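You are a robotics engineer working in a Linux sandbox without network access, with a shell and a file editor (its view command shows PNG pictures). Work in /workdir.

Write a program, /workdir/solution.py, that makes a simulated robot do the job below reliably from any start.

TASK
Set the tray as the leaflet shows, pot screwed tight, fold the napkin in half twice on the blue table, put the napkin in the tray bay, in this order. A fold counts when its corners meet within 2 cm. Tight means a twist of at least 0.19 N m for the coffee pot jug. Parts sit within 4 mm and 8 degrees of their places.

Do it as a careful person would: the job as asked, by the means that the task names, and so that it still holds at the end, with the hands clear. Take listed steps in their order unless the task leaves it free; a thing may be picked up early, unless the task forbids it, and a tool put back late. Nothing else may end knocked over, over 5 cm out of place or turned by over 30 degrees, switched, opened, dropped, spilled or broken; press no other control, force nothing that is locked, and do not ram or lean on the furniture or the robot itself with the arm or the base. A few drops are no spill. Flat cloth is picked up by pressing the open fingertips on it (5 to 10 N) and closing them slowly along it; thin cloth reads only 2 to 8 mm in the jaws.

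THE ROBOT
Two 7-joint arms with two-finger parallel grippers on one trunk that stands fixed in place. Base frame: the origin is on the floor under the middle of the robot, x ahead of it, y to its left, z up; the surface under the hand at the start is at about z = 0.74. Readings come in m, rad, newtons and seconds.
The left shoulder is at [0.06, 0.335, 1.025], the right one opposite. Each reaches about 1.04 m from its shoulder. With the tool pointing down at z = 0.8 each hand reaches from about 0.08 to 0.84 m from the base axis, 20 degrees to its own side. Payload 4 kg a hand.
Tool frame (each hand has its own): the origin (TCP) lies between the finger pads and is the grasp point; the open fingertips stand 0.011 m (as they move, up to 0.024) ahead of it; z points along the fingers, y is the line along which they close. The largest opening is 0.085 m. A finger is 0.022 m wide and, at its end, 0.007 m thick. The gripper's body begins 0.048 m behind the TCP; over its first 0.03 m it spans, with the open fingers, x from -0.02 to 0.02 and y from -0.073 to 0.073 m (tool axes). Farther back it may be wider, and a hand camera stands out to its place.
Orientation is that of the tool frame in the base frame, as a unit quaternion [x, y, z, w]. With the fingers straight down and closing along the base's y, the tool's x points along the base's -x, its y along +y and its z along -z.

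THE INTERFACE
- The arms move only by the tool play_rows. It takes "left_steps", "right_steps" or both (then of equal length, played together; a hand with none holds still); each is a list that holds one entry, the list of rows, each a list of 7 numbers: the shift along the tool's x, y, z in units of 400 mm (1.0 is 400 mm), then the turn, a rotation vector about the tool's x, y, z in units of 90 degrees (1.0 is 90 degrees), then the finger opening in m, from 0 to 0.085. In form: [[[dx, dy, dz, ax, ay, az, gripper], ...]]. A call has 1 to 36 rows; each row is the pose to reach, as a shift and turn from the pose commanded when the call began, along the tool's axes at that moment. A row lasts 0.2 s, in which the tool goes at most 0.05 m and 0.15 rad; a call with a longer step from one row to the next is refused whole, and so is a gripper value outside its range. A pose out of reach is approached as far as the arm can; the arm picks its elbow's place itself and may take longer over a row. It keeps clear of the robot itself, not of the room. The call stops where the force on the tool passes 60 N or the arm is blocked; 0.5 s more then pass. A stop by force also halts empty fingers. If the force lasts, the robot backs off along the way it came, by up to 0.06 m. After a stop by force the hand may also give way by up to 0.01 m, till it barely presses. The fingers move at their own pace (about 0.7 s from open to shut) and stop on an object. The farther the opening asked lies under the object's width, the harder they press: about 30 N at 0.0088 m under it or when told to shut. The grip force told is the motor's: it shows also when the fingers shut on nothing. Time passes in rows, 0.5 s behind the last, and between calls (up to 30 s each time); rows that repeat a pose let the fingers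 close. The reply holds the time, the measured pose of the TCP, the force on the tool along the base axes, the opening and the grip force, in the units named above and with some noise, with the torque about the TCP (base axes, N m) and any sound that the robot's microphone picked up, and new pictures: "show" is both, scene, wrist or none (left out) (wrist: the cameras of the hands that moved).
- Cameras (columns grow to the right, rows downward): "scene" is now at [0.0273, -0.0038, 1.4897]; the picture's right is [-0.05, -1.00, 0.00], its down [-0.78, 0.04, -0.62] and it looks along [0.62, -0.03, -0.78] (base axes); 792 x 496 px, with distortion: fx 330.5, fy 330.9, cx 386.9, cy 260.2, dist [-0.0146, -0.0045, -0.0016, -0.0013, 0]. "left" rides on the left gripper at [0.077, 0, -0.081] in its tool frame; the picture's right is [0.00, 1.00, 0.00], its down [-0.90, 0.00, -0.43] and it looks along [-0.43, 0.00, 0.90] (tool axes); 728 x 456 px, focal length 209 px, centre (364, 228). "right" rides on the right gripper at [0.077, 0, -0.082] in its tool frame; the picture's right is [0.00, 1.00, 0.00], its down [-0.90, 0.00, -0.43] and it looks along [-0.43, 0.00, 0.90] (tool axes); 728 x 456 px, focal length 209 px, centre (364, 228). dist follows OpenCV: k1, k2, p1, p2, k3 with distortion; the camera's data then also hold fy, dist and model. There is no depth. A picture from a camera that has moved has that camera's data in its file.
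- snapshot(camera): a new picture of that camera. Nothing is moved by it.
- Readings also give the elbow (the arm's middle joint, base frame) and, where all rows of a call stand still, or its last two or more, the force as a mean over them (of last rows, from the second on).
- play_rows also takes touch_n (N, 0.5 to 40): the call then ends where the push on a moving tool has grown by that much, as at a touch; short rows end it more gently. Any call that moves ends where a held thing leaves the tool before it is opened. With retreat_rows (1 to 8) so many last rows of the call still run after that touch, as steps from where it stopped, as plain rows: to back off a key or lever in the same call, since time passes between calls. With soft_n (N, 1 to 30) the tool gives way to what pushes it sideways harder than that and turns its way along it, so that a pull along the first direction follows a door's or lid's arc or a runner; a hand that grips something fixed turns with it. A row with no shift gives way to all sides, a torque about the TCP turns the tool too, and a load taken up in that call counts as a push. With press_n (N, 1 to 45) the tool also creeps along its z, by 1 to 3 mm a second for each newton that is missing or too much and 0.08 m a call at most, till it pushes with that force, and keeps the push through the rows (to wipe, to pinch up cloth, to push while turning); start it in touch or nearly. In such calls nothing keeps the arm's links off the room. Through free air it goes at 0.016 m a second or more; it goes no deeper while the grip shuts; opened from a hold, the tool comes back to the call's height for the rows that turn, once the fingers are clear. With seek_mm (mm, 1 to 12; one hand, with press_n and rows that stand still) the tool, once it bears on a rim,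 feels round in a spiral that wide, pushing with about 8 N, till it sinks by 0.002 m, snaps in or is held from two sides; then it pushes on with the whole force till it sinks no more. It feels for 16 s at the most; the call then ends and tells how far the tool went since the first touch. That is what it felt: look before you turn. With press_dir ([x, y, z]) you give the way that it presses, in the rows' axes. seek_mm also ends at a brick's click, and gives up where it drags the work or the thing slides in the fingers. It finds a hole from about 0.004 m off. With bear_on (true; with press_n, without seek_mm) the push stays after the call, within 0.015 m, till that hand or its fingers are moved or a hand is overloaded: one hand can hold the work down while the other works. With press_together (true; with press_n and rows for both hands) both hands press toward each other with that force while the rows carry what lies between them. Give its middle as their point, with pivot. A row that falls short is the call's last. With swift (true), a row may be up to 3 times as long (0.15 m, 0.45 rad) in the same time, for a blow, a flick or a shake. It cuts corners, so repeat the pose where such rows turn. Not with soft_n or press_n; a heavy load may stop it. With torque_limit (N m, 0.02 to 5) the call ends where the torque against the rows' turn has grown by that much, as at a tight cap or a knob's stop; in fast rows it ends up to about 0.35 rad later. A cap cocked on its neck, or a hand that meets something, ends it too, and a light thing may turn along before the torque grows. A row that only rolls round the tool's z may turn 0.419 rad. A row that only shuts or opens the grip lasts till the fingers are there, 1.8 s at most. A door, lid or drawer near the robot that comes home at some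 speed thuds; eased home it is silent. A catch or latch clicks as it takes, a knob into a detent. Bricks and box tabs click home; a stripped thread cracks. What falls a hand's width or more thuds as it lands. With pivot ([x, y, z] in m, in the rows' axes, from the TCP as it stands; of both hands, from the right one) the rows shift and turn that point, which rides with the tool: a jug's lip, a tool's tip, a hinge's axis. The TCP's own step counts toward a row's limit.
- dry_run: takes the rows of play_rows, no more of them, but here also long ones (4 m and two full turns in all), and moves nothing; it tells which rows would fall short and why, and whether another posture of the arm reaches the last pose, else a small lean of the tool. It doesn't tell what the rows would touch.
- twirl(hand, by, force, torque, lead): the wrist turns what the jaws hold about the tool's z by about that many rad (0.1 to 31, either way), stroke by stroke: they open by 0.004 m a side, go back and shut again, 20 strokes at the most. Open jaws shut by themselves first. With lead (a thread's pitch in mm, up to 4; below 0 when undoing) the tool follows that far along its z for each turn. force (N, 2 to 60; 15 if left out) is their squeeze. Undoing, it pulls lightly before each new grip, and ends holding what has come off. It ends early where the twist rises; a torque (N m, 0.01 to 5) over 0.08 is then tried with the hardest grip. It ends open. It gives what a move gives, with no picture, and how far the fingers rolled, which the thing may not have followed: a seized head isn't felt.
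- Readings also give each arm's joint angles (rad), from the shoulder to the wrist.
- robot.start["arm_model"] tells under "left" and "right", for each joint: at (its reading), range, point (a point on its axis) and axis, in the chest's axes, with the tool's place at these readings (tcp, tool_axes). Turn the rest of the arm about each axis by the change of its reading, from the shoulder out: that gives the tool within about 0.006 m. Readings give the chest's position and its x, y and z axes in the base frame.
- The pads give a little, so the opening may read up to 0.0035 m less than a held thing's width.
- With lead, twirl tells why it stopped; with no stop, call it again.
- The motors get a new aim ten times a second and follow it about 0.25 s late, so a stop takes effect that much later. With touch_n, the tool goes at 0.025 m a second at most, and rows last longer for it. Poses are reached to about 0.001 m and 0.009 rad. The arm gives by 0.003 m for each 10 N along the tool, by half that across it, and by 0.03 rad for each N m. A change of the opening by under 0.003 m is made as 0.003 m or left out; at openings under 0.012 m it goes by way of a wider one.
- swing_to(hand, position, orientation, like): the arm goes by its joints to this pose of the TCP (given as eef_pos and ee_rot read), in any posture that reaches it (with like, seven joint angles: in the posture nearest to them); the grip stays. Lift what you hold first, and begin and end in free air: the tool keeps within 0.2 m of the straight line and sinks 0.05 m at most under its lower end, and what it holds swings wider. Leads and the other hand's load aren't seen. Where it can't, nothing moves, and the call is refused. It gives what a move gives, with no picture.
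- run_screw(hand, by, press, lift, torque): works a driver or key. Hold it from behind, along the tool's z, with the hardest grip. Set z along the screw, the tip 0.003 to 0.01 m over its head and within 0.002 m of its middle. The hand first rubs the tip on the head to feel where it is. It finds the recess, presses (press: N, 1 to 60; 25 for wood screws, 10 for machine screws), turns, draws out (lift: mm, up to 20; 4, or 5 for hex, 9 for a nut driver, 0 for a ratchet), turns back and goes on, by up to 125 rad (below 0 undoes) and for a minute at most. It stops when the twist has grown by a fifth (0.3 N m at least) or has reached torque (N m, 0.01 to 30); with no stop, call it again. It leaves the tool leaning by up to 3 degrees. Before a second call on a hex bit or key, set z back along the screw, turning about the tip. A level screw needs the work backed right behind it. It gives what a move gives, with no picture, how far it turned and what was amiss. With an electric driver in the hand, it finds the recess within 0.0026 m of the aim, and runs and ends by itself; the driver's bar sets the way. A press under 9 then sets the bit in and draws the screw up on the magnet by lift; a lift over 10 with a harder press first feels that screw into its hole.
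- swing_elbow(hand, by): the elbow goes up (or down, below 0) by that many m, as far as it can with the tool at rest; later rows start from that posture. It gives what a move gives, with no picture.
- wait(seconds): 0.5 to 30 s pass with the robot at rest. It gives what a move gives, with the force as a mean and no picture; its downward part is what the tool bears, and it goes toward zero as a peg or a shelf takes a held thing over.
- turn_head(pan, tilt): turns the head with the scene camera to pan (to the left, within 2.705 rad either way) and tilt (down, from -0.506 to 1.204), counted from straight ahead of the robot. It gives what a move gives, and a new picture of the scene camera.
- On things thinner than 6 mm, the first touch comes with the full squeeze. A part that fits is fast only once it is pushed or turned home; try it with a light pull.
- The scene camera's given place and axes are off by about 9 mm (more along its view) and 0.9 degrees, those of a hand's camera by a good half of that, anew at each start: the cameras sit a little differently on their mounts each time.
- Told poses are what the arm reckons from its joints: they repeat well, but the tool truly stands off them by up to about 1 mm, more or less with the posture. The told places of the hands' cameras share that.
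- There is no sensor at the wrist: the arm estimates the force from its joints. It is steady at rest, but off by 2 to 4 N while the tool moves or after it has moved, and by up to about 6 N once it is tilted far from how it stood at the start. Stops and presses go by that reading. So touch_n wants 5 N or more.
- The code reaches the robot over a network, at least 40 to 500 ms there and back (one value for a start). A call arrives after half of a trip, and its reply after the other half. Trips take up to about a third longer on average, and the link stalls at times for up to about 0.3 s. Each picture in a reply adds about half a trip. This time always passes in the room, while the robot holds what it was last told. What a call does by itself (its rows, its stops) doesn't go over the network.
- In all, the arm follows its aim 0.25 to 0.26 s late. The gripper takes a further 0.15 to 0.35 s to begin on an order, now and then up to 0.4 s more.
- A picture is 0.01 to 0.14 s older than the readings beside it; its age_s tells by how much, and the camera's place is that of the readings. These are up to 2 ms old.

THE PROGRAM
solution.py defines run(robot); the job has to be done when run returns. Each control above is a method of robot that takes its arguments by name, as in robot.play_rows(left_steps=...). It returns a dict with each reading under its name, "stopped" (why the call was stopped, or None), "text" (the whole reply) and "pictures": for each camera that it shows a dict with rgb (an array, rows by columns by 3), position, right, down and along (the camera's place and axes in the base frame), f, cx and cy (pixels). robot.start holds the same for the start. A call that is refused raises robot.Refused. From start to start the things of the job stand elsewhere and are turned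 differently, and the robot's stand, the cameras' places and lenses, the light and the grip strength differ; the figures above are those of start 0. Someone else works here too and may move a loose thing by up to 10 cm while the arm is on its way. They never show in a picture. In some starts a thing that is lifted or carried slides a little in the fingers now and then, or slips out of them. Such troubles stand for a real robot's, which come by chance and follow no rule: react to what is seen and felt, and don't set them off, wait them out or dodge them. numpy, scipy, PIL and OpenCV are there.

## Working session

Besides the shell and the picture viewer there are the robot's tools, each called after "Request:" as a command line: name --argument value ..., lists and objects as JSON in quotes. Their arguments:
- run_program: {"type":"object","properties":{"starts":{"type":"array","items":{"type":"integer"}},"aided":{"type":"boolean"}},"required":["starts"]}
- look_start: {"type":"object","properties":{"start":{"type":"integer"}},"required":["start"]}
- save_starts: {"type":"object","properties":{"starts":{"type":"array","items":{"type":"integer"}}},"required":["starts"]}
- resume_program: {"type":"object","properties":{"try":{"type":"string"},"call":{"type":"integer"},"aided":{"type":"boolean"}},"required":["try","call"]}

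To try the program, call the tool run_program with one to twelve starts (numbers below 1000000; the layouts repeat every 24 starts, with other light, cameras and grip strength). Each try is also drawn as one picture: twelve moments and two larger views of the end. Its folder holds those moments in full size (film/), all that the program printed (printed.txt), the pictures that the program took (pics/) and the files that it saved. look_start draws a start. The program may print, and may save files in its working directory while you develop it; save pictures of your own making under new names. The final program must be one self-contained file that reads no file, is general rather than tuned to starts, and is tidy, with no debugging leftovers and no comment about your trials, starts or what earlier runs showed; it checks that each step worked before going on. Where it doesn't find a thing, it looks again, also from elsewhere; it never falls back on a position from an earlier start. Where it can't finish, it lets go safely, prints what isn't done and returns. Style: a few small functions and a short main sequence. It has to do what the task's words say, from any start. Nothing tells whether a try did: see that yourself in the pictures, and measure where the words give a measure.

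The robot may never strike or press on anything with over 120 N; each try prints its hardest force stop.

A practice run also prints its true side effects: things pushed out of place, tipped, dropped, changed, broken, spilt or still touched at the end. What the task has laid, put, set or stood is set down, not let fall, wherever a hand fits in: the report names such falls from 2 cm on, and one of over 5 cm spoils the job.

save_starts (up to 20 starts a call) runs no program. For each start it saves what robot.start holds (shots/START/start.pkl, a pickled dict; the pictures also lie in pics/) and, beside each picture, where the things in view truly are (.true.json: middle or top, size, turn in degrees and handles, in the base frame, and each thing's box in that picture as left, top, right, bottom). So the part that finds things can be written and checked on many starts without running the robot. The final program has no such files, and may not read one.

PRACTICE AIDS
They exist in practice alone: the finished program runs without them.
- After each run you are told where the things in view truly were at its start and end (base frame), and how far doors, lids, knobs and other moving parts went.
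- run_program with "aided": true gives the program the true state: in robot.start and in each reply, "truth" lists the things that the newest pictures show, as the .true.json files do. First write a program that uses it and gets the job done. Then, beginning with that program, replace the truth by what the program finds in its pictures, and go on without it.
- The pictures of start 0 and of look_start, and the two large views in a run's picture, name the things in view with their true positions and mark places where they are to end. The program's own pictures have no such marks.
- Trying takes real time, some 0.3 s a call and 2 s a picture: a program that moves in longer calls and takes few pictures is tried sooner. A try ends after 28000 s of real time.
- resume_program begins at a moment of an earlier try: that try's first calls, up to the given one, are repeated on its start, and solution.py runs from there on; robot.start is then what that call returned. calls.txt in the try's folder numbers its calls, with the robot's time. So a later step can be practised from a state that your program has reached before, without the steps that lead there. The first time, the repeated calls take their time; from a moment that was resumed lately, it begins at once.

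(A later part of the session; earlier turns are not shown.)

Request:
run_program --starts '[19,27,29,3,43,5,51,53,67,91]' --aided true

```text
start 19: the program ran to its end; ended at 110 s after 31 calls; force stops 0; side effects: none; picture: runs/037_start19/film.png
truly, at the start (base frame, m): coffee pot boiler middle [0.836, -0.073, 0.772], turned -102.0 degrees; coffee funnel middle [0.496, -0.315, 0.779], turned -97.0 degrees; filter gasket middle [0.487, -0.384, 0.762], turned -97.0 degrees; coffee pot lid middle [0.714, -0.078, 0.757], turned -68.0 degrees; demitasse middle [0.477, -0.476, 0.762], turned 150.0 degrees; demitasse middle [0.616, -0.626, 0.762], turned 51.0 degrees; blue sugar bowl middle [0.471, -0.034, 0.758], turned -80.0 degrees; sugar bowl lid middle [0.579, -0.07, 0.755], turned -172.0 degrees; coffee pot jug middle [0.487, -0.141, 0.775], turned 89.0 degrees; napkin middle [0.606, 0.219, 0.74], its own corners [[0.447, 0.374, 0.741], [0.452, 0.071, 0.741], [0.755, 0.07, 0.741], [0.751, 0.372, 0.742]], 100% lying open; blue table top [0.765, -0.1, 0.74], turned -90.0 degrees; tray bay top [0.67, -0.432, 0.745], turned -90.0 degrees; funnel rest middle [0.491, -0.35, 0.759], turned -97.0 degrees; coffee tray middle [0.67, -0.35, 0.75], turned -90.0 degrees
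truly, at the end (base frame, m): coffee pot boiler middle [0.836, -0.073, 0.772], turned -102.0 degrees; coffee funnel middle [0.496, -0.315, 0.779], turned -97.0 degrees; filter gasket middle [0.487, -0.384, 0.762], turned -97.0 degrees; coffee pot lid middle [0.714, -0.078, 0.757], turned -68.0 degrees; demitasse middle [0.477, -0.476, 0.762], turned 150.0 degrees; demitasse middle [0.616, -0.626, 0.762], turned 51.0 degrees; blue sugar bowl middle [0.471, -0.034, 0.758], turned -80.0 degrees; sugar bowl lid middle [0.579, -0.07, 0.755], turned -172.0 degrees; coffee pot jug middle [0.487, -0.141, 0.775], turned 89.0 degrees; napkin middle [0.657, -0.45, 0.752], its own corners [[0.58, -0.513, 0.748], [0.581, -0.507, 0.748], [0.591, -0.512, 0.747], [0.587, -0.515, 0.75]], 25% lying open; blue table top [0.765, -0.1, 0.74], turned -90.0 degrees; tray bay top [0.67, -0.432, 0.745], turned -90.0 degrees; coffee tray middle [0.67, -0.35, 0.75], turned -90.0 degrees; funnel rest middle [0.491, -0.35, 0.759], turned -97.0 degrees
F1 w=[19 19] [7 -6 -4][5 -7 -3] top=0.76
VAR 0 overhang [24 31 25 30]
scoop [19]
flipped [19 19] S=48 a[6 -10 -5 10] b[7 -1 -7 2] lower moved [-2 4]
S=23 a[-3 -4 2 5] b[0 6 0 -5] 0.762 overhang [34 35 29 26] [753 736 734 754]
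scoop [36]
hang [36] S=15 a[-3 1 3 -1] b[0 7 -2 -5] [1046 1039 1033 1047]
bay S=11 a[-4 0 4 -1] b[2 6 -4 -4] 0.772 [-85 -80 748]

start 27: the program ran to its end; ended at 122 s after 31 calls; force stops 0; side effects: none; picture: runs/037_start27/film.png
truly, at the start (base frame, m): coffee pot boiler middle [0.829, -0.126, 0.772], turned -115.0 degrees; coffee funnel middle [0.52, -0.388, 0.779], turned -96.0 degrees; filter gasket middle [0.512, -0.458, 0.762], turned -96.0 degrees; coffee pot lid middle [0.722, -0.093, 0.757], turned -93.0 degrees; demitasse middle [0.642, -0.683, 0.762], turned 11.0 degrees; demitasse middle [0.537, -0.553, 0.762], turned 161.0 degrees; blue sugar bowl middle [0.548, -0.074, 0.758], turned -85.0 degrees; sugar bowl lid middle [0.624, -0.128, 0.755], turned -107.0 degrees; coffee pot jug middle [0.529, -0.2, 0.775], turned 96.0 degrees; napkin middle [0.678, 0.186, 0.74], its own corners [[0.57, 0.38, 0.741], [0.487, 0.089, 0.741], [0.778, 0.0, 0.741], [0.86, 0.291, 0.742]], 100% lying open; blue table top [0.815, -0.15, 0.74], turned -90.0 degrees; tray bay top [0.72, -0.482, 0.745], turned -90.0 degrees; funnel rest middle [0.516, -0.423, 0.759], turned -96.0 degrees; coffee tray middle [0.72, -0.4, 0.75], turned -90.0 degrees
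truly, at the end (base frame, m): coffee pot boiler middle [0.829, -0.126, 0.772], turned -115.0 degrees; coffee funnel middle [0.52, -0.388, 0.779], turned -96.0 degrees; filter gasket middle [0.512, -0.458, 0.762], turned -96.0 degrees; coffee pot lid middle [0.722, -0.093, 0.757], turned -93.0 degrees; demitasse middle [0.642, -0.683, 0.762], turned 11.0 degrees; demitasse middle [0.537, -0.553, 0.762], turned 161.0 degrees; blue sugar bowl middle [0.548, -0.074, 0.758], turned -85.0 degrees; sugar bowl lid middle [0.624, -0.128, 0.755], turned -107.0 degrees; coffee pot jug middle [0.529, -0.2, 0.775], turned 96.0 degrees; napkin middle [0.709, -0.495, 0.755], its own corners [[0.631, -0.566, 0.748], [0.631, -0.56, 0.747], [0.635, -0.561, 0.747], [0.638, -0.556, 0.752]], 23% lying open; blue table top [0.815, -0.15, 0.74], turned -90.0 degrees; tray bay top [0.72, -0.482, 0.745], turned -90.0 degrees; coffee tray middle [0.72, -0.4, 0.75], turned -90.0 degrees; funnel rest middle [0.516, -0.423, 0.759], turned -96.0 degrees; coffee tray leaflet middle [0.999, -0.43, 0.873], turned -102.0 degrees
F1 w=[21 36] [3 -5 -4][7 -6 -1] top=0.761
VAR 0 overhang [30 33 23 30]
scoop [21]
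flipped [21 21] S=49 a[6 -10 -8 11] b[4 0 -5 0] lower moved [-5 6]
S=15 a[-2 -3 -1 7] b[-3 4 -1 -1] 0.776 overhang [35 36 34 26] [733 734 731 744]
scoop [31]
SHORT right [3 3 -7] [ 0.15  0.92 -1.43  1.25  1.17  1.32  0.92]
hang [29] S=12 a[-2 -1 2 1] b[-2 6 1 -4] [1047 1041 1036 1041]
bay S=13 a[-6 -2 1 6] b[-2 2 -1 1] 0.782 [-86 -79 748]

start 29: the program ran to its end; ended at 103 s after 31 calls; force stops 0; side effects: none; picture: runs/037_start29/film.png
truly, at the start (base frame, m): coffee pot boiler middle [0.7, -0.075, 0.772], turned -90.0 degrees; coffee funnel middle [0.425, -0.244, 0.779], turned -86.0 degrees; filter gasket middle [0.43, -0.314, 0.762], turned -86.0 degrees; coffee pot lid middle [0.603, -0.097, 0.757], turned -91.0 degrees; demitasse middle [0.455, -0.478, 0.762], turned -108.0 degrees; demitasse middle [0.472, -0.63, 0.762], turned 56.0 degrees; blue sugar bowl middle [0.847, -0.047, 0.758], turned 162.0 degrees; sugar bowl lid middle [0.548, -0.012, 0.755], turned -84.0 degrees; coffee pot jug middle [0.41, -0.106, 0.775], turned 100.0 degrees; napkin middle [0.571, 0.205, 0.74], its own corners [[0.374, 0.306, 0.741], [0.467, 0.019, 0.741], [0.758, 0.107, 0.741], [0.664, 0.394, 0.742]], 100% lying open; tray bay top [0.62, -0.432, 0.745], turned -90.0 degrees; funnel rest middle [0.427, -0.279, 0.759], turned -86.0 degrees; coffee tray middle [0.62, -0.35, 0.75], turned -90.0 degrees
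truly, at the end (base frame, m): coffee pot boiler middle [0.7, -0.075, 0.772], turned -90.0 degrees; coffee funnel middle [0.425, -0.244, 0.779], turned -86.0 degrees; filter gasket middle [0.43, -0.314, 0.762], turned -86.0 degrees; coffee pot lid middle [0.603, -0.097, 0.757], turned -91.0 degrees; demitasse middle [0.455, -0.478, 0.762], turned -108.0 degrees; demitasse middle [0.472, -0.63, 0.762], turned 56.0 degrees; blue sugar bowl middle [0.847, -0.047, 0.758], turned 162.0 degrees; sugar bowl lid middle [0.548, -0.012, 0.755], turned -84.0 degrees; coffee pot jug middle [0.41, -0.106, 0.775], turned 100.0 degrees; napkin middle [0.613, -0.445, 0.751], its own corners [[0.531, -0.513, 0.747], [0.533, -0.502, 0.748], [0.537, -0.502, 0.747], [0.541, -0.503, 0.751]], 25% lying open; blue table top [0.715, -0.1, 0.74], turned -90.0 degrees; tray bay top [0.62, -0.432, 0.745], turned -90.0 degrees; coffee tray middle [0.62, -0.35, 0.75], turned -90.0 degrees; funnel rest middle [0.427, -0.279, 0.759], turned -86.0 degrees; coffee tray leaflet middle [0.889, -0.34, 0.873], turned -96.0 degrees
F1 w=[21 32] [5 -4 -5][5 -6 -4] top=0.759
VAR 0 overhang [26 31 25 30]
scoop [21]
flipped [21 21] S=48 a[5 -9 -6 10] b[4 -1 -5 1] lower moved [-2 5]
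S=13 a[-2 -3 0 6] b[-3 5 1 -2] 0.772 overhang [31 32 29 23] [737 739 735 745]
scoop [32]
hang [32] S=14 a[-3 1 2 0] b[-3 7 0 -4] [1045 1035 1032 1039]
bay S=15 a[-9 0 3 5] b[-3 4 1 -2] 0.768 [-85 -73 748]

start 3: the program ran to its end; ended at 73 s after 19 calls; force stops 0; side effects: none; picture: runs/037_start3/film.png
truly, at the start (base frame, m): coffee pot boiler middle [0.829, -0.126, 0.772], turned -115.0 degrees; coffee funnel middle [0.52, -0.388, 0.779], turned -96.0 degrees; filter gasket middle [0.512, -0.458, 0.762], turned -96.0 degrees; coffee pot lid middle [0.722, -0.093, 0.757], turned -93.0 degrees; demitasse middle [0.642, -0.683, 0.762], turned 11.0 degrees; demitasse middle [0.537, -0.553, 0.762], turned 161.0 degrees; blue sugar bowl middle [0.548, -0.074, 0.758], turned -85.0 degrees; sugar bowl lid middle [0.624, -0.128, 0.755], turned -107.0 degrees; coffee pot jug middle [0.529, -0.2, 0.775], turned 96.0 degrees; napkin middle [0.678, 0.186, 0.74], its own corners [[0.57, 0.38, 0.741], [0.487, 0.089, 0.741], [0.778, 0.0, 0.741], [0.86, 0.291, 0.742]], 100% lying open; blue table top [0.815, -0.15, 0.74], turned -90.0 degrees; tray bay top [0.72, -0.482, 0.745], turned -90.0 degrees; funnel rest middle [0.516, -0.423, 0.759], turned -96.0 degrees; coffee tray middle [0.72, -0.4, 0.75], turned -90.0 degrees
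truly, at the end (base frame, m): coffee pot boiler middle [0.829, -0.126, 0.772], turned -115.0 degrees; coffee funnel middle [0.52, -0.388, 0.779], turned -96.0 degrees; filter gasket middle [0.512, -0.458, 0.762], turned -96.0 degrees; coffee pot lid middle [0.722, -0.093, 0.757], turned -93.0 degrees; demitasse middle [0.642, -0.683, 0.762], turned 11.0 degrees; demitasse middle [0.537, -0.553, 0.762], turned 161.0 degrees; blue sugar bowl middle [0.548, -0.074, 0.758], turned -85.0 degrees; sugar bowl lid middle [0.624, -0.128, 0.755], turned -107.0 degrees; coffee pot jug middle [0.529, -0.2, 0.775], turned 96.0 degrees; napkin middle [0.5, 0.061, 0.744], its own corners [[0.42, 0.014, 0.756], [0.43, 0.002, 0.725], [0.431, -0.001, 0.716], [0.43, 0.0, 0.754]], 26% lying open; blue table top [0.815, -0.15, 0.74], turned -90.0 degrees; tray bay top [0.72, -0.482, 0.745], turned -90.0 degrees
F1 w=[19 19] [-3 -7 -7][7 -10 -2] top=0.759
VAR 0 overhang [30 27 24 31]
scoop [29]
flipped [19 19] S=60 a[8 -9 -13 14] b[16 -13 -15 12] lower moved [-5 -5]
S=44 a[-8 2 3 2] b[10 -2 -5 -4] 0.76 overhang [45 35 34 35] [756 725 716 754]

start 43: the program ran to its end; ended at 125 s after 32 calls; force stops 0; side effects: none; picture: runs/037_start43/film.png
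truly, at the start (base frame, m): coffee pot boiler middle [0.836, -0.073, 0.772], turned -102.0 degrees; coffee funnel middle [0.496, -0.315, 0.779], turned -97.0 degrees; filter gasket middle [0.487, -0.384, 0.762], turned -97.0 degrees; coffee pot lid middle [0.714, -0.078, 0.757], turned -68.0 degrees; demitasse middle [0.477, -0.476, 0.762], turned 150.0 degrees; demitasse middle [0.616, -0.626, 0.762], turned 51.0 degrees; blue sugar bowl middle [0.471, -0.034, 0.758], turned -80.0 degrees; sugar bowl lid middle [0.579, -0.07, 0.755], turned -172.0 degrees; coffee pot jug middle [0.487, -0.141, 0.775], turned 89.0 degrees; napkin middle [0.606, 0.219, 0.74], its own corners [[0.447, 0.374, 0.741], [0.452, 0.071, 0.741], [0.755, 0.07, 0.741], [0.751, 0.372, 0.742]], 100% lying open; blue table top [0.765, -0.1, 0.74], turned -90.0 degrees; tray bay top [0.67, -0.432, 0.745], turned -90.0 degrees; funnel rest middle [0.491, -0.35, 0.759], turned -97.0 degrees; coffee tray middle [0.67, -0.35, 0.75], turned -90.0 degrees
truly, at the end (base frame, m): coffee pot boiler middle [0.836, -0.073, 0.772], turned -102.0 degrees; coffee funnel middle [0.496, -0.315, 0.779], turned -97.0 degrees; filter gasket middle [0.487, -0.384, 0.762], turned -97.0 degrees; coffee pot lid middle [0.714, -0.078, 0.757], turned -68.0 degrees; demitasse middle [0.477, -0.476, 0.762], turned 150.0 degrees; demitasse middle [0.616, -0.626, 0.762], turned 51.0 degrees; blue sugar bowl middle [0.471, -0.034, 0.758], turned -80.0 degrees; sugar bowl lid middle [0.579, -0.07, 0.755], turned -172.0 degrees; coffee pot jug middle [0.487, -0.141, 0.775], turned 89.0 degrees; napkin middle [0.657, -0.439, 0.754], its own corners [[0.577, -0.514, 0.747], [0.585, -0.509, 0.747], [0.591, -0.505, 0.747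], [0.586, -0.503, 0.75]], 25% lying open; blue table top [0.765, -0.1, 0.74], turned -90.0 degrees; tray bay top [0.67, -0.432, 0.745], turned -90.0 degrees; coffee tray middle [0.67, -0.35, 0.75], turned -90.0 degrees; funnel rest middle [0.491, -0.35, 0.759], turned -97.0 degrees
F1 w=[24 32] [4 -5 -4][4 -7 -2] top=0.76
VAR 1 overhang [29 33 24 28]
scoop [20]
flipped [27 20] S=49 a[5 -9 -6 10] b[10 -6 -8 5] lower moved [-2 -2]
S=15 a[-4 -2 0 5] b[-2 2 0 1] 0.762 overhang [34 32 30 25] [732 732 732 743]
scoop [32]
hang [27] S=20 a[-4 1 3 0] b[2 3 -2 -2] [1049 1039 1031 1042]
bay S=17 a[-10 -1 6 4] b[1 -1 -2 3] 0.788 [-85 -76 748]

start 5: the program ran to its end; ended at 104 s after 31 calls; force stops 0; side effects: none; picture: runs/037_start5/film.png
truly, at the start (base frame, m): coffee pot boiler middle [0.7, -0.075, 0.772], turned -90.0 degrees; coffee funnel middle [0.425, -0.244, 0.779], turned -86.0 degrees; filter gasket middle [0.43, -0.314, 0.762], turned -86.0 degrees; coffee pot lid middle [0.603, -0.097, 0.757], turned -91.0 degrees; demitasse middle [0.455, -0.478, 0.762], turned -108.0 degrees; demitasse middle [0.472, -0.629, 0.762], turned 56.0 degrees; blue sugar bowl middle [0.847, -0.047, 0.758], turned 162.0 degrees; sugar bowl lid middle [0.548, -0.012, 0.755], turned -84.0 degrees; coffee pot jug middle [0.41, -0.106, 0.775], turned 100.0 degrees; napkin middle [0.571, 0.205, 0.74], its own corners [[0.374, 0.306, 0.741], [0.467, 0.019, 0.741], [0.758, 0.108, 0.741], [0.664, 0.395, 0.742]], 100% lying open; tray bay top [0.62, -0.432, 0.745], turned -90.0 degrees; funnel rest middle [0.427, -0.279, 0.759], turned -86.0 degrees; coffee tray middle [0.62, -0.35, 0.75], turned -90.0 degrees; coffee tray leaflet middle [0.889, -0.34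, 0.873], turned -96.0 degrees
truly, at the end (base frame, m): coffee pot boiler middle [0.7, -0.075, 0.772], turned -90.0 degrees; coffee funnel middle [0.425, -0.244, 0.779], turned -86.0 degrees; filter gasket middle [0.43, -0.314, 0.762], turned -86.0 degrees; coffee pot lid middle [0.603, -0.097, 0.757], turned -91.0 degrees; demitasse middle [0.455, -0.478, 0.762], turned -108.0 degrees; demitasse middle [0.472, -0.629, 0.762], turned 56.0 degrees; blue sugar bowl middle [0.847, -0.047, 0.758], turned 162.0 degrees; sugar bowl lid middle [0.548, -0.012, 0.755], turned -84.0 degrees; coffee pot jug middle [0.41, -0.106, 0.775], turned 100.0 degrees; napkin middle [0.614, -0.447, 0.755], its own corners [[0.543, -0.522, 0.752], [0.533, -0.502, 0.749], [0.535, -0.504, 0.747], [0.546, -0.509, 0.752]], 25% lying open; blue table top [0.715, -0.1, 0.74], turned -90.0 degrees; tray bay top [0.62, -0.432, 0.745], turned -90.0 degrees; coffee tray middle [0.62, -0.35, 0.75], turned -90.0 degrees; funnel rest middle [0.427, -0.279, 0.759], turned -86.0 degrees; coffee tray leaflet middle [0.889, -0.34, 0.873], turned -96.0 degrees
F1 w=[28 36] [4 -5 -5][6 -6 -3] top=0.76
VAR 0 overhang [27 31 24 30]
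scoop [24]
flipped [20 24] S=45 a[10 -13 -10 11] b[10 -4 -9 3] lower moved [-5 8]
S=20 a[4 -6 -4 7] b[-8 6 2 0] 0.765 overhang [25 35 33 22] [747 739 736 752]
scoop [36]
hang [32] S=21 a[-1 0 0 1] b[-11 10 4 -3] [1043 1037 1035 1039]
bay S=23 a[-6 0 0 5] b[-12 10 7 -4] 0.771 [-81 -77 750]

start 51: the program ran to its end; ended at 113 s after 32 calls; force stops 0; side effects: none; picture: runs/037_start51/film.png
truly, at the start (base frame, m): coffee pot boiler middle [0.829, -0.125, 0.772], turned -115.0 degrees; coffee funnel middle [0.52, -0.388, 0.779], turned -96.0 degrees; filter gasket middle [0.512, -0.458, 0.762], turned -96.0 degrees; coffee pot lid middle [0.722, -0.093, 0.757], turned -93.0 degrees; demitasse middle [0.642, -0.683, 0.762], turned 11.0 degrees; demitasse middle [0.537, -0.553, 0.762], turned 161.0 degrees; blue sugar bowl middle [0.548, -0.074, 0.758], turned -85.0 degrees; sugar bowl lid middle [0.624, -0.128, 0.755], turned -107.0 degrees; coffee pot jug middle [0.529, -0.2, 0.775], turned 96.0 degrees; napkin middle [0.677, 0.186, 0.74], its own corners [[0.57, 0.38, 0.741], [0.487, 0.089, 0.741], [0.778, 0.001, 0.741], [0.86, 0.291, 0.742]], 100% lying open; blue table top [0.815, -0.15, 0.74], turned -90.0 degrees; tray bay top [0.72, -0.482, 0.745], turned -90.0 degrees; funnel rest middle [0.516, -0.423, 0.759], turned -96.0 degrees; coffee tray middle [0.72, -0.4, 0.75], turned -90.0 degrees
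truly, at the end (base frame, m): coffee pot boiler middle [0.829, -0.125, 0.772], turned -115.0 degrees; coffee funnel middle [0.52, -0.388, 0.779], turned -96.0 degrees; filter gasket middle [0.512, -0.458, 0.762], turned -96.0 degrees; coffee pot lid middle [0.722, -0.093, 0.757], turned -93.0 degrees; demitasse middle [0.642, -0.683, 0.762], turned 11.0 degrees; demitasse middle [0.537, -0.553, 0.762], turned 161.0 degrees; blue sugar bowl middle [0.548, -0.074, 0.758], turned -85.0 degrees; sugar bowl lid middle [0.624, -0.128, 0.755], turned -107.0 degrees; coffee pot jug middle [0.529, -0.2, 0.775], turned 96.0 degrees; napkin middle [0.706, -0.484, 0.753], its own corners [[0.642, -0.564, 0.748], [0.64, -0.556, 0.747], [0.644, -0.556, 0.747], [0.646, -0.553, 0.752]], 25% lying open; blue table top [0.815, -0.15, 0.74], turned -90.0 degrees; tray bay top [0.72, -0.482, 0.745], turned -90.0 degrees; coffee tray middle [0.72, -0.4, 0.75], turned -90.0 degrees; funnel rest middle [0.516, -0.423, 0.759], turned -96.0 degrees; coffee tray leaflet middle [1.0, -0.43, 0.873], turned -102.0 degrees
F1 w=[29 35] [3 -4 -5][5 -5 -2] top=0.761
VAR 1 overhang [28 31 24 29]
scoop [19]
flipped [32 24] S=48 a[2 -7 -4 8] b[8 -7 -8 7] lower moved [1 -5]
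S=12 a[1 -4 -2 5] b[-6 3 0 2] 0.769 overhang [25 29 27 21] [739 738 734 744]
scoop [35]
hang [32] S=14 a[-2 0 1 1] b[-6 6 2 -2] [1041 1034 1032 1034]
bay S=12 a[-5 -1 2 5] b[-4 3 0 1] 0.778 [-77 -75 748]

start 53: the program ran to its end; ended at 72 s after 19 calls; force stops 0; side effects: none; picture: runs/037_start53/film.png
truly, at the start (base frame, m): coffee pot boiler middle [0.7, -0.075, 0.772], turned -90.0 degrees; coffee funnel middle [0.425, -0.244, 0.779], turned -86.0 degrees; filter gasket middle [0.43, -0.314, 0.762], turned -86.0 degrees; coffee pot lid middle [0.603, -0.097, 0.757], turned -91.0 degrees; demitasse middle [0.455, -0.478, 0.762], turned -108.0 degrees; demitasse middle [0.472, -0.63, 0.762], turned 56.0 degrees; blue sugar bowl middle [0.847, -0.047, 0.758], turned 162.0 degrees; sugar bowl lid middle [0.548, -0.012, 0.755], turned -84.0 degrees; coffee pot jug middle [0.41, -0.106, 0.775], turned 100.0 degrees; napkin middle [0.571, 0.205, 0.74], its own corners [[0.374, 0.306, 0.741], [0.467, 0.019, 0.741], [0.758, 0.107, 0.741], [0.664, 0.394, 0.742]], 100% lying open; blue table top [0.715, -0.1, 0.74], turned -90.0 degrees; tray bay top [0.62, -0.432, 0.745], turned -90.0 degrees; coffee tray middle [0.62, -0.35, 0.75], turned -90.0 degrees; funnel rest middle [0.427, -0.279, 0.759], turned -86.0 degrees; coffee tray leaflet middle [0.889, -0.34, 0.873], turned -96.0 degrees
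truly, at the end (base frame, m): coffee pot boiler middle [0.7, -0.075, 0.772], turned -90.0 degrees; coffee funnel middle [0.425, -0.244, 0.779], turned -86.0 degrees; filter gasket middle [0.43, -0.314, 0.762], turned -86.0 degrees; coffee pot lid middle [0.603, -0.097, 0.757], turned -91.0 degrees; demitasse middle [0.455, -0.478, 0.762], turned -108.0 degrees; demitasse middle [0.472, -0.63, 0.762], turned 56.0 degrees; blue sugar bowl middle [0.847, -0.047, 0.758], turned 162.0 degrees; sugar bowl lid middle [0.548, -0.012, 0.755], turned -84.0 degrees; coffee pot jug middle [0.41, -0.106, 0.775], turned 100.0 degrees; napkin middle [0.427, 0.074, 0.748], its own corners [[0.433, 0.087, 0.742], [0.328, 0.022, 0.737], [0.328, 0.017, 0.733], [0.409, 0.09, 0.742]], 28% lying open; blue table top [0.715, -0.1, 0.74], turned -90.0 degrees; tray bay top [0.62, -0.432, 0.745], turned -90.0 degrees; funnel rest middle [0.427, -0.279, 0.759], turned -86.0 degrees
F1 w=[19 19] [3 -6 -6][5 -7 -3] top=0.76
VAR 0 overhang [28 31 25 30]
SHORT right [-3 -5 -24] [ 0.98  1.22 -0.75  1.22  1.53  1.13  2.79]
SHORT right [3 5 23] [ 1.02  1.15 -0.76  1.27  1.48  1.17  2.77]
scoop [0]
flipped [19 0] S=126 a[58 -46 -46 35] b[33 -32 -37 36] lower moved [-8 20]
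S=127 a[58 -46 -46 34] b[33 -32 -37 36] 0.769 overhang [-68 37 37 -44] [742 737 733 742]

start 67: the program ran to its end; ended at 110 s after 31 calls; force stops 0; side effects: none; picture: runs/037_start67/film.png
truly, at the start (base frame, m): coffee pot boiler middle [0.836, -0.073, 0.772], turned -102.0 degrees; coffee funnel middle [0.496, -0.315, 0.779], turned -97.0 degrees; filter gasket middle [0.487, -0.384, 0.762], turned -97.0 degrees; coffee pot lid middle [0.714, -0.078, 0.757], turned -68.0 degrees; demitasse middle [0.477, -0.476, 0.762], turned 150.0 degrees; demitasse middle [0.616, -0.626, 0.762], turned 51.0 degrees; blue sugar bowl middle [0.471, -0.034, 0.758], turned -80.0 degrees; sugar bowl lid middle [0.579, -0.07, 0.755], turned -172.0 degrees; coffee pot jug middle [0.487, -0.141, 0.775], turned 89.0 degrees; napkin middle [0.606, 0.219, 0.74], its own corners [[0.447, 0.374, 0.741], [0.452, 0.071, 0.741], [0.755, 0.07, 0.741], [0.751, 0.372, 0.742]], 100% lying open; blue table top [0.765, -0.1, 0.74], turned -90.0 degrees; tray bay top [0.67, -0.432, 0.745], turned -90.0 degrees; funnel rest middle [0.491, -0.35, 0.759], turned -97.0 degrees; coffee tray middle [0.67, -0.35, 0.75], turned -90.0 degrees
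truly, at the end (base frame, m): coffee pot boiler middle [0.836, -0.073, 0.772], turned -102.0 degrees; coffee funnel middle [0.496, -0.315, 0.779], turned -97.0 degrees; filter gasket middle [0.487, -0.384, 0.762], turned -97.0 degrees; coffee pot lid middle [0.714, -0.078, 0.757], turned -68.0 degrees; demitasse middle [0.477, -0.476, 0.762], turned 150.0 degrees; demitasse middle [0.616, -0.626, 0.762], turned 51.0 degrees; blue sugar bowl middle [0.471, -0.034, 0.758], turned -80.0 degrees; sugar bowl lid middle [0.579, -0.07, 0.755], turned -172.0 degrees; coffee pot jug middle [0.487, -0.141, 0.775], turned 89.0 degrees; napkin middle [0.655, -0.45, 0.752], its own corners [[0.58, -0.521, 0.75], [0.576, -0.504, 0.749], [0.582, -0.506, 0.747], [0.587, -0.517, 0.758]], 25% lying open; blue table top [0.765, -0.1, 0.74], turned -90.0 degrees; tray bay top [0.67, -0.432, 0.745], turned -90.0 degrees; coffee tray middle [0.67, -0.35, 0.75], turned -90.0 degrees; funnel rest middle [0.491, -0.35, 0.759], turned -97.0 degrees
F1 w=[32 36] [7 -6 -4][6 -7 -3] top=0.76
VAR 0 overhang [26 33 24 30]
scoop [20]
flipped [20 27] S=49 a[5 -10 -5 10] b[6 -2 -8 5] lower moved [-3 -5]
S=21 a[-1 -6 -1 7] b[-3 5 0 -1] 0.763 overhang [33 38 33 25] [750 737 733 752]
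scoop [44]
hang [36] S=25 a[-4 1 3 -1] b[-10 12 5 -7] [1047 1038 1033 1047]
bay S=19 a[-7 2 5 1] b[-6 9 4 -8] 0.772 [-89 -80 751]

start 91: the program ran to its end; ended at 108 s after 32 calls; force stops 0; side effects: none; picture: runs/037_start91/film.png
truly, at the start (base frame, m): coffee pot boiler middle [0.836, -0.073, 0.772], turned -102.0 degrees; coffee funnel middle [0.496, -0.315, 0.779], turned -97.0 degrees; filter gasket middle [0.487, -0.384, 0.762], turned -97.0 degrees; coffee pot lid middle [0.714, -0.078, 0.757], turned -68.0 degrees; demitasse middle [0.477, -0.476, 0.762], turned 150.0 degrees; demitasse middle [0.617, -0.626, 0.762], turned 51.0 degrees; blue sugar bowl middle [0.471, -0.034, 0.758], turned -80.0 degrees; sugar bowl lid middle [0.579, -0.07, 0.755], turned -172.0 degrees; coffee pot jug middle [0.487, -0.141, 0.775], turned 89.0 degrees; napkin middle [0.606, 0.219, 0.74], its own corners [[0.447, 0.374, 0.741], [0.452, 0.072, 0.741], [0.755, 0.07, 0.741], [0.751, 0.372, 0.742]], 100% lying open; blue table top [0.765, -0.1, 0.74], turned -90.0 degrees; tray bay top [0.67, -0.432, 0.745], turned -90.0 degrees; funnel rest middle [0.491, -0.35, 0.759], turned -97.0 degrees; coffee tray middle [0.67, -0.35, 0.75], turned -90.0 degrees
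truly, at the end (base frame, m): coffee pot boiler middle [0.836, -0.073, 0.772], turned -102.0 degrees; coffee funnel middle [0.496, -0.315, 0.779], turned -97.0 degrees; filter gasket middle [0.487, -0.384, 0.762], turned -97.0 degrees; coffee pot lid middle [0.714, -0.078, 0.757], turned -68.0 degrees; demitasse middle [0.477, -0.476, 0.762], turned 150.0 degrees; demitasse middle [0.617, -0.626, 0.762], turned 51.0 degrees; blue sugar bowl middle [0.471, -0.034, 0.758], turned -80.0 degrees; sugar bowl lid middle [0.579, -0.07, 0.755], turned -172.0 degrees; coffee pot jug middle [0.487, -0.141, 0.775], turned 89.0 degrees; napkin middle [0.659, -0.442, 0.754], its own corners [[0.579, -0.514, 0.748], [0.585, -0.508, 0.747], [0.588, -0.508, 0.747], [0.588, -0.505, 0.75]], 24% lying open; blue table top [0.765, -0.1, 0.74], turned -90.0 degrees; tray bay top [0.67, -0.432, 0.745], turned -90.0 degrees; coffee tray middle [0.67, -0.35, 0.75], turned -90.0 degrees; funnel rest middle [0.491, -0.35, 0.759], turned -97.0 degrees
F1 w=[32 45] [3 -6 -4][5 -7 -3] top=0.759
VAR 1 overhang [28 31 27 32]
scoop [24]
flipped [32 19] S=50 a[5 -9 -7 10] b[8 -4 -9 6] lower moved [-3 0]
S=12 a[-3 -3 0 6] b[-4 5 0 0] 0.764 overhang [33 33 30 24] [734 735 732 742]
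scoop [35]
hang [32] S=13 a[-2 0 2 0] b[-1 5 0 -4] [1047 1039 1035 1041]
bay S=13 a[-8 1 3 5] b[0 1 -1 1] 0.781 [-85 -77 748]
```

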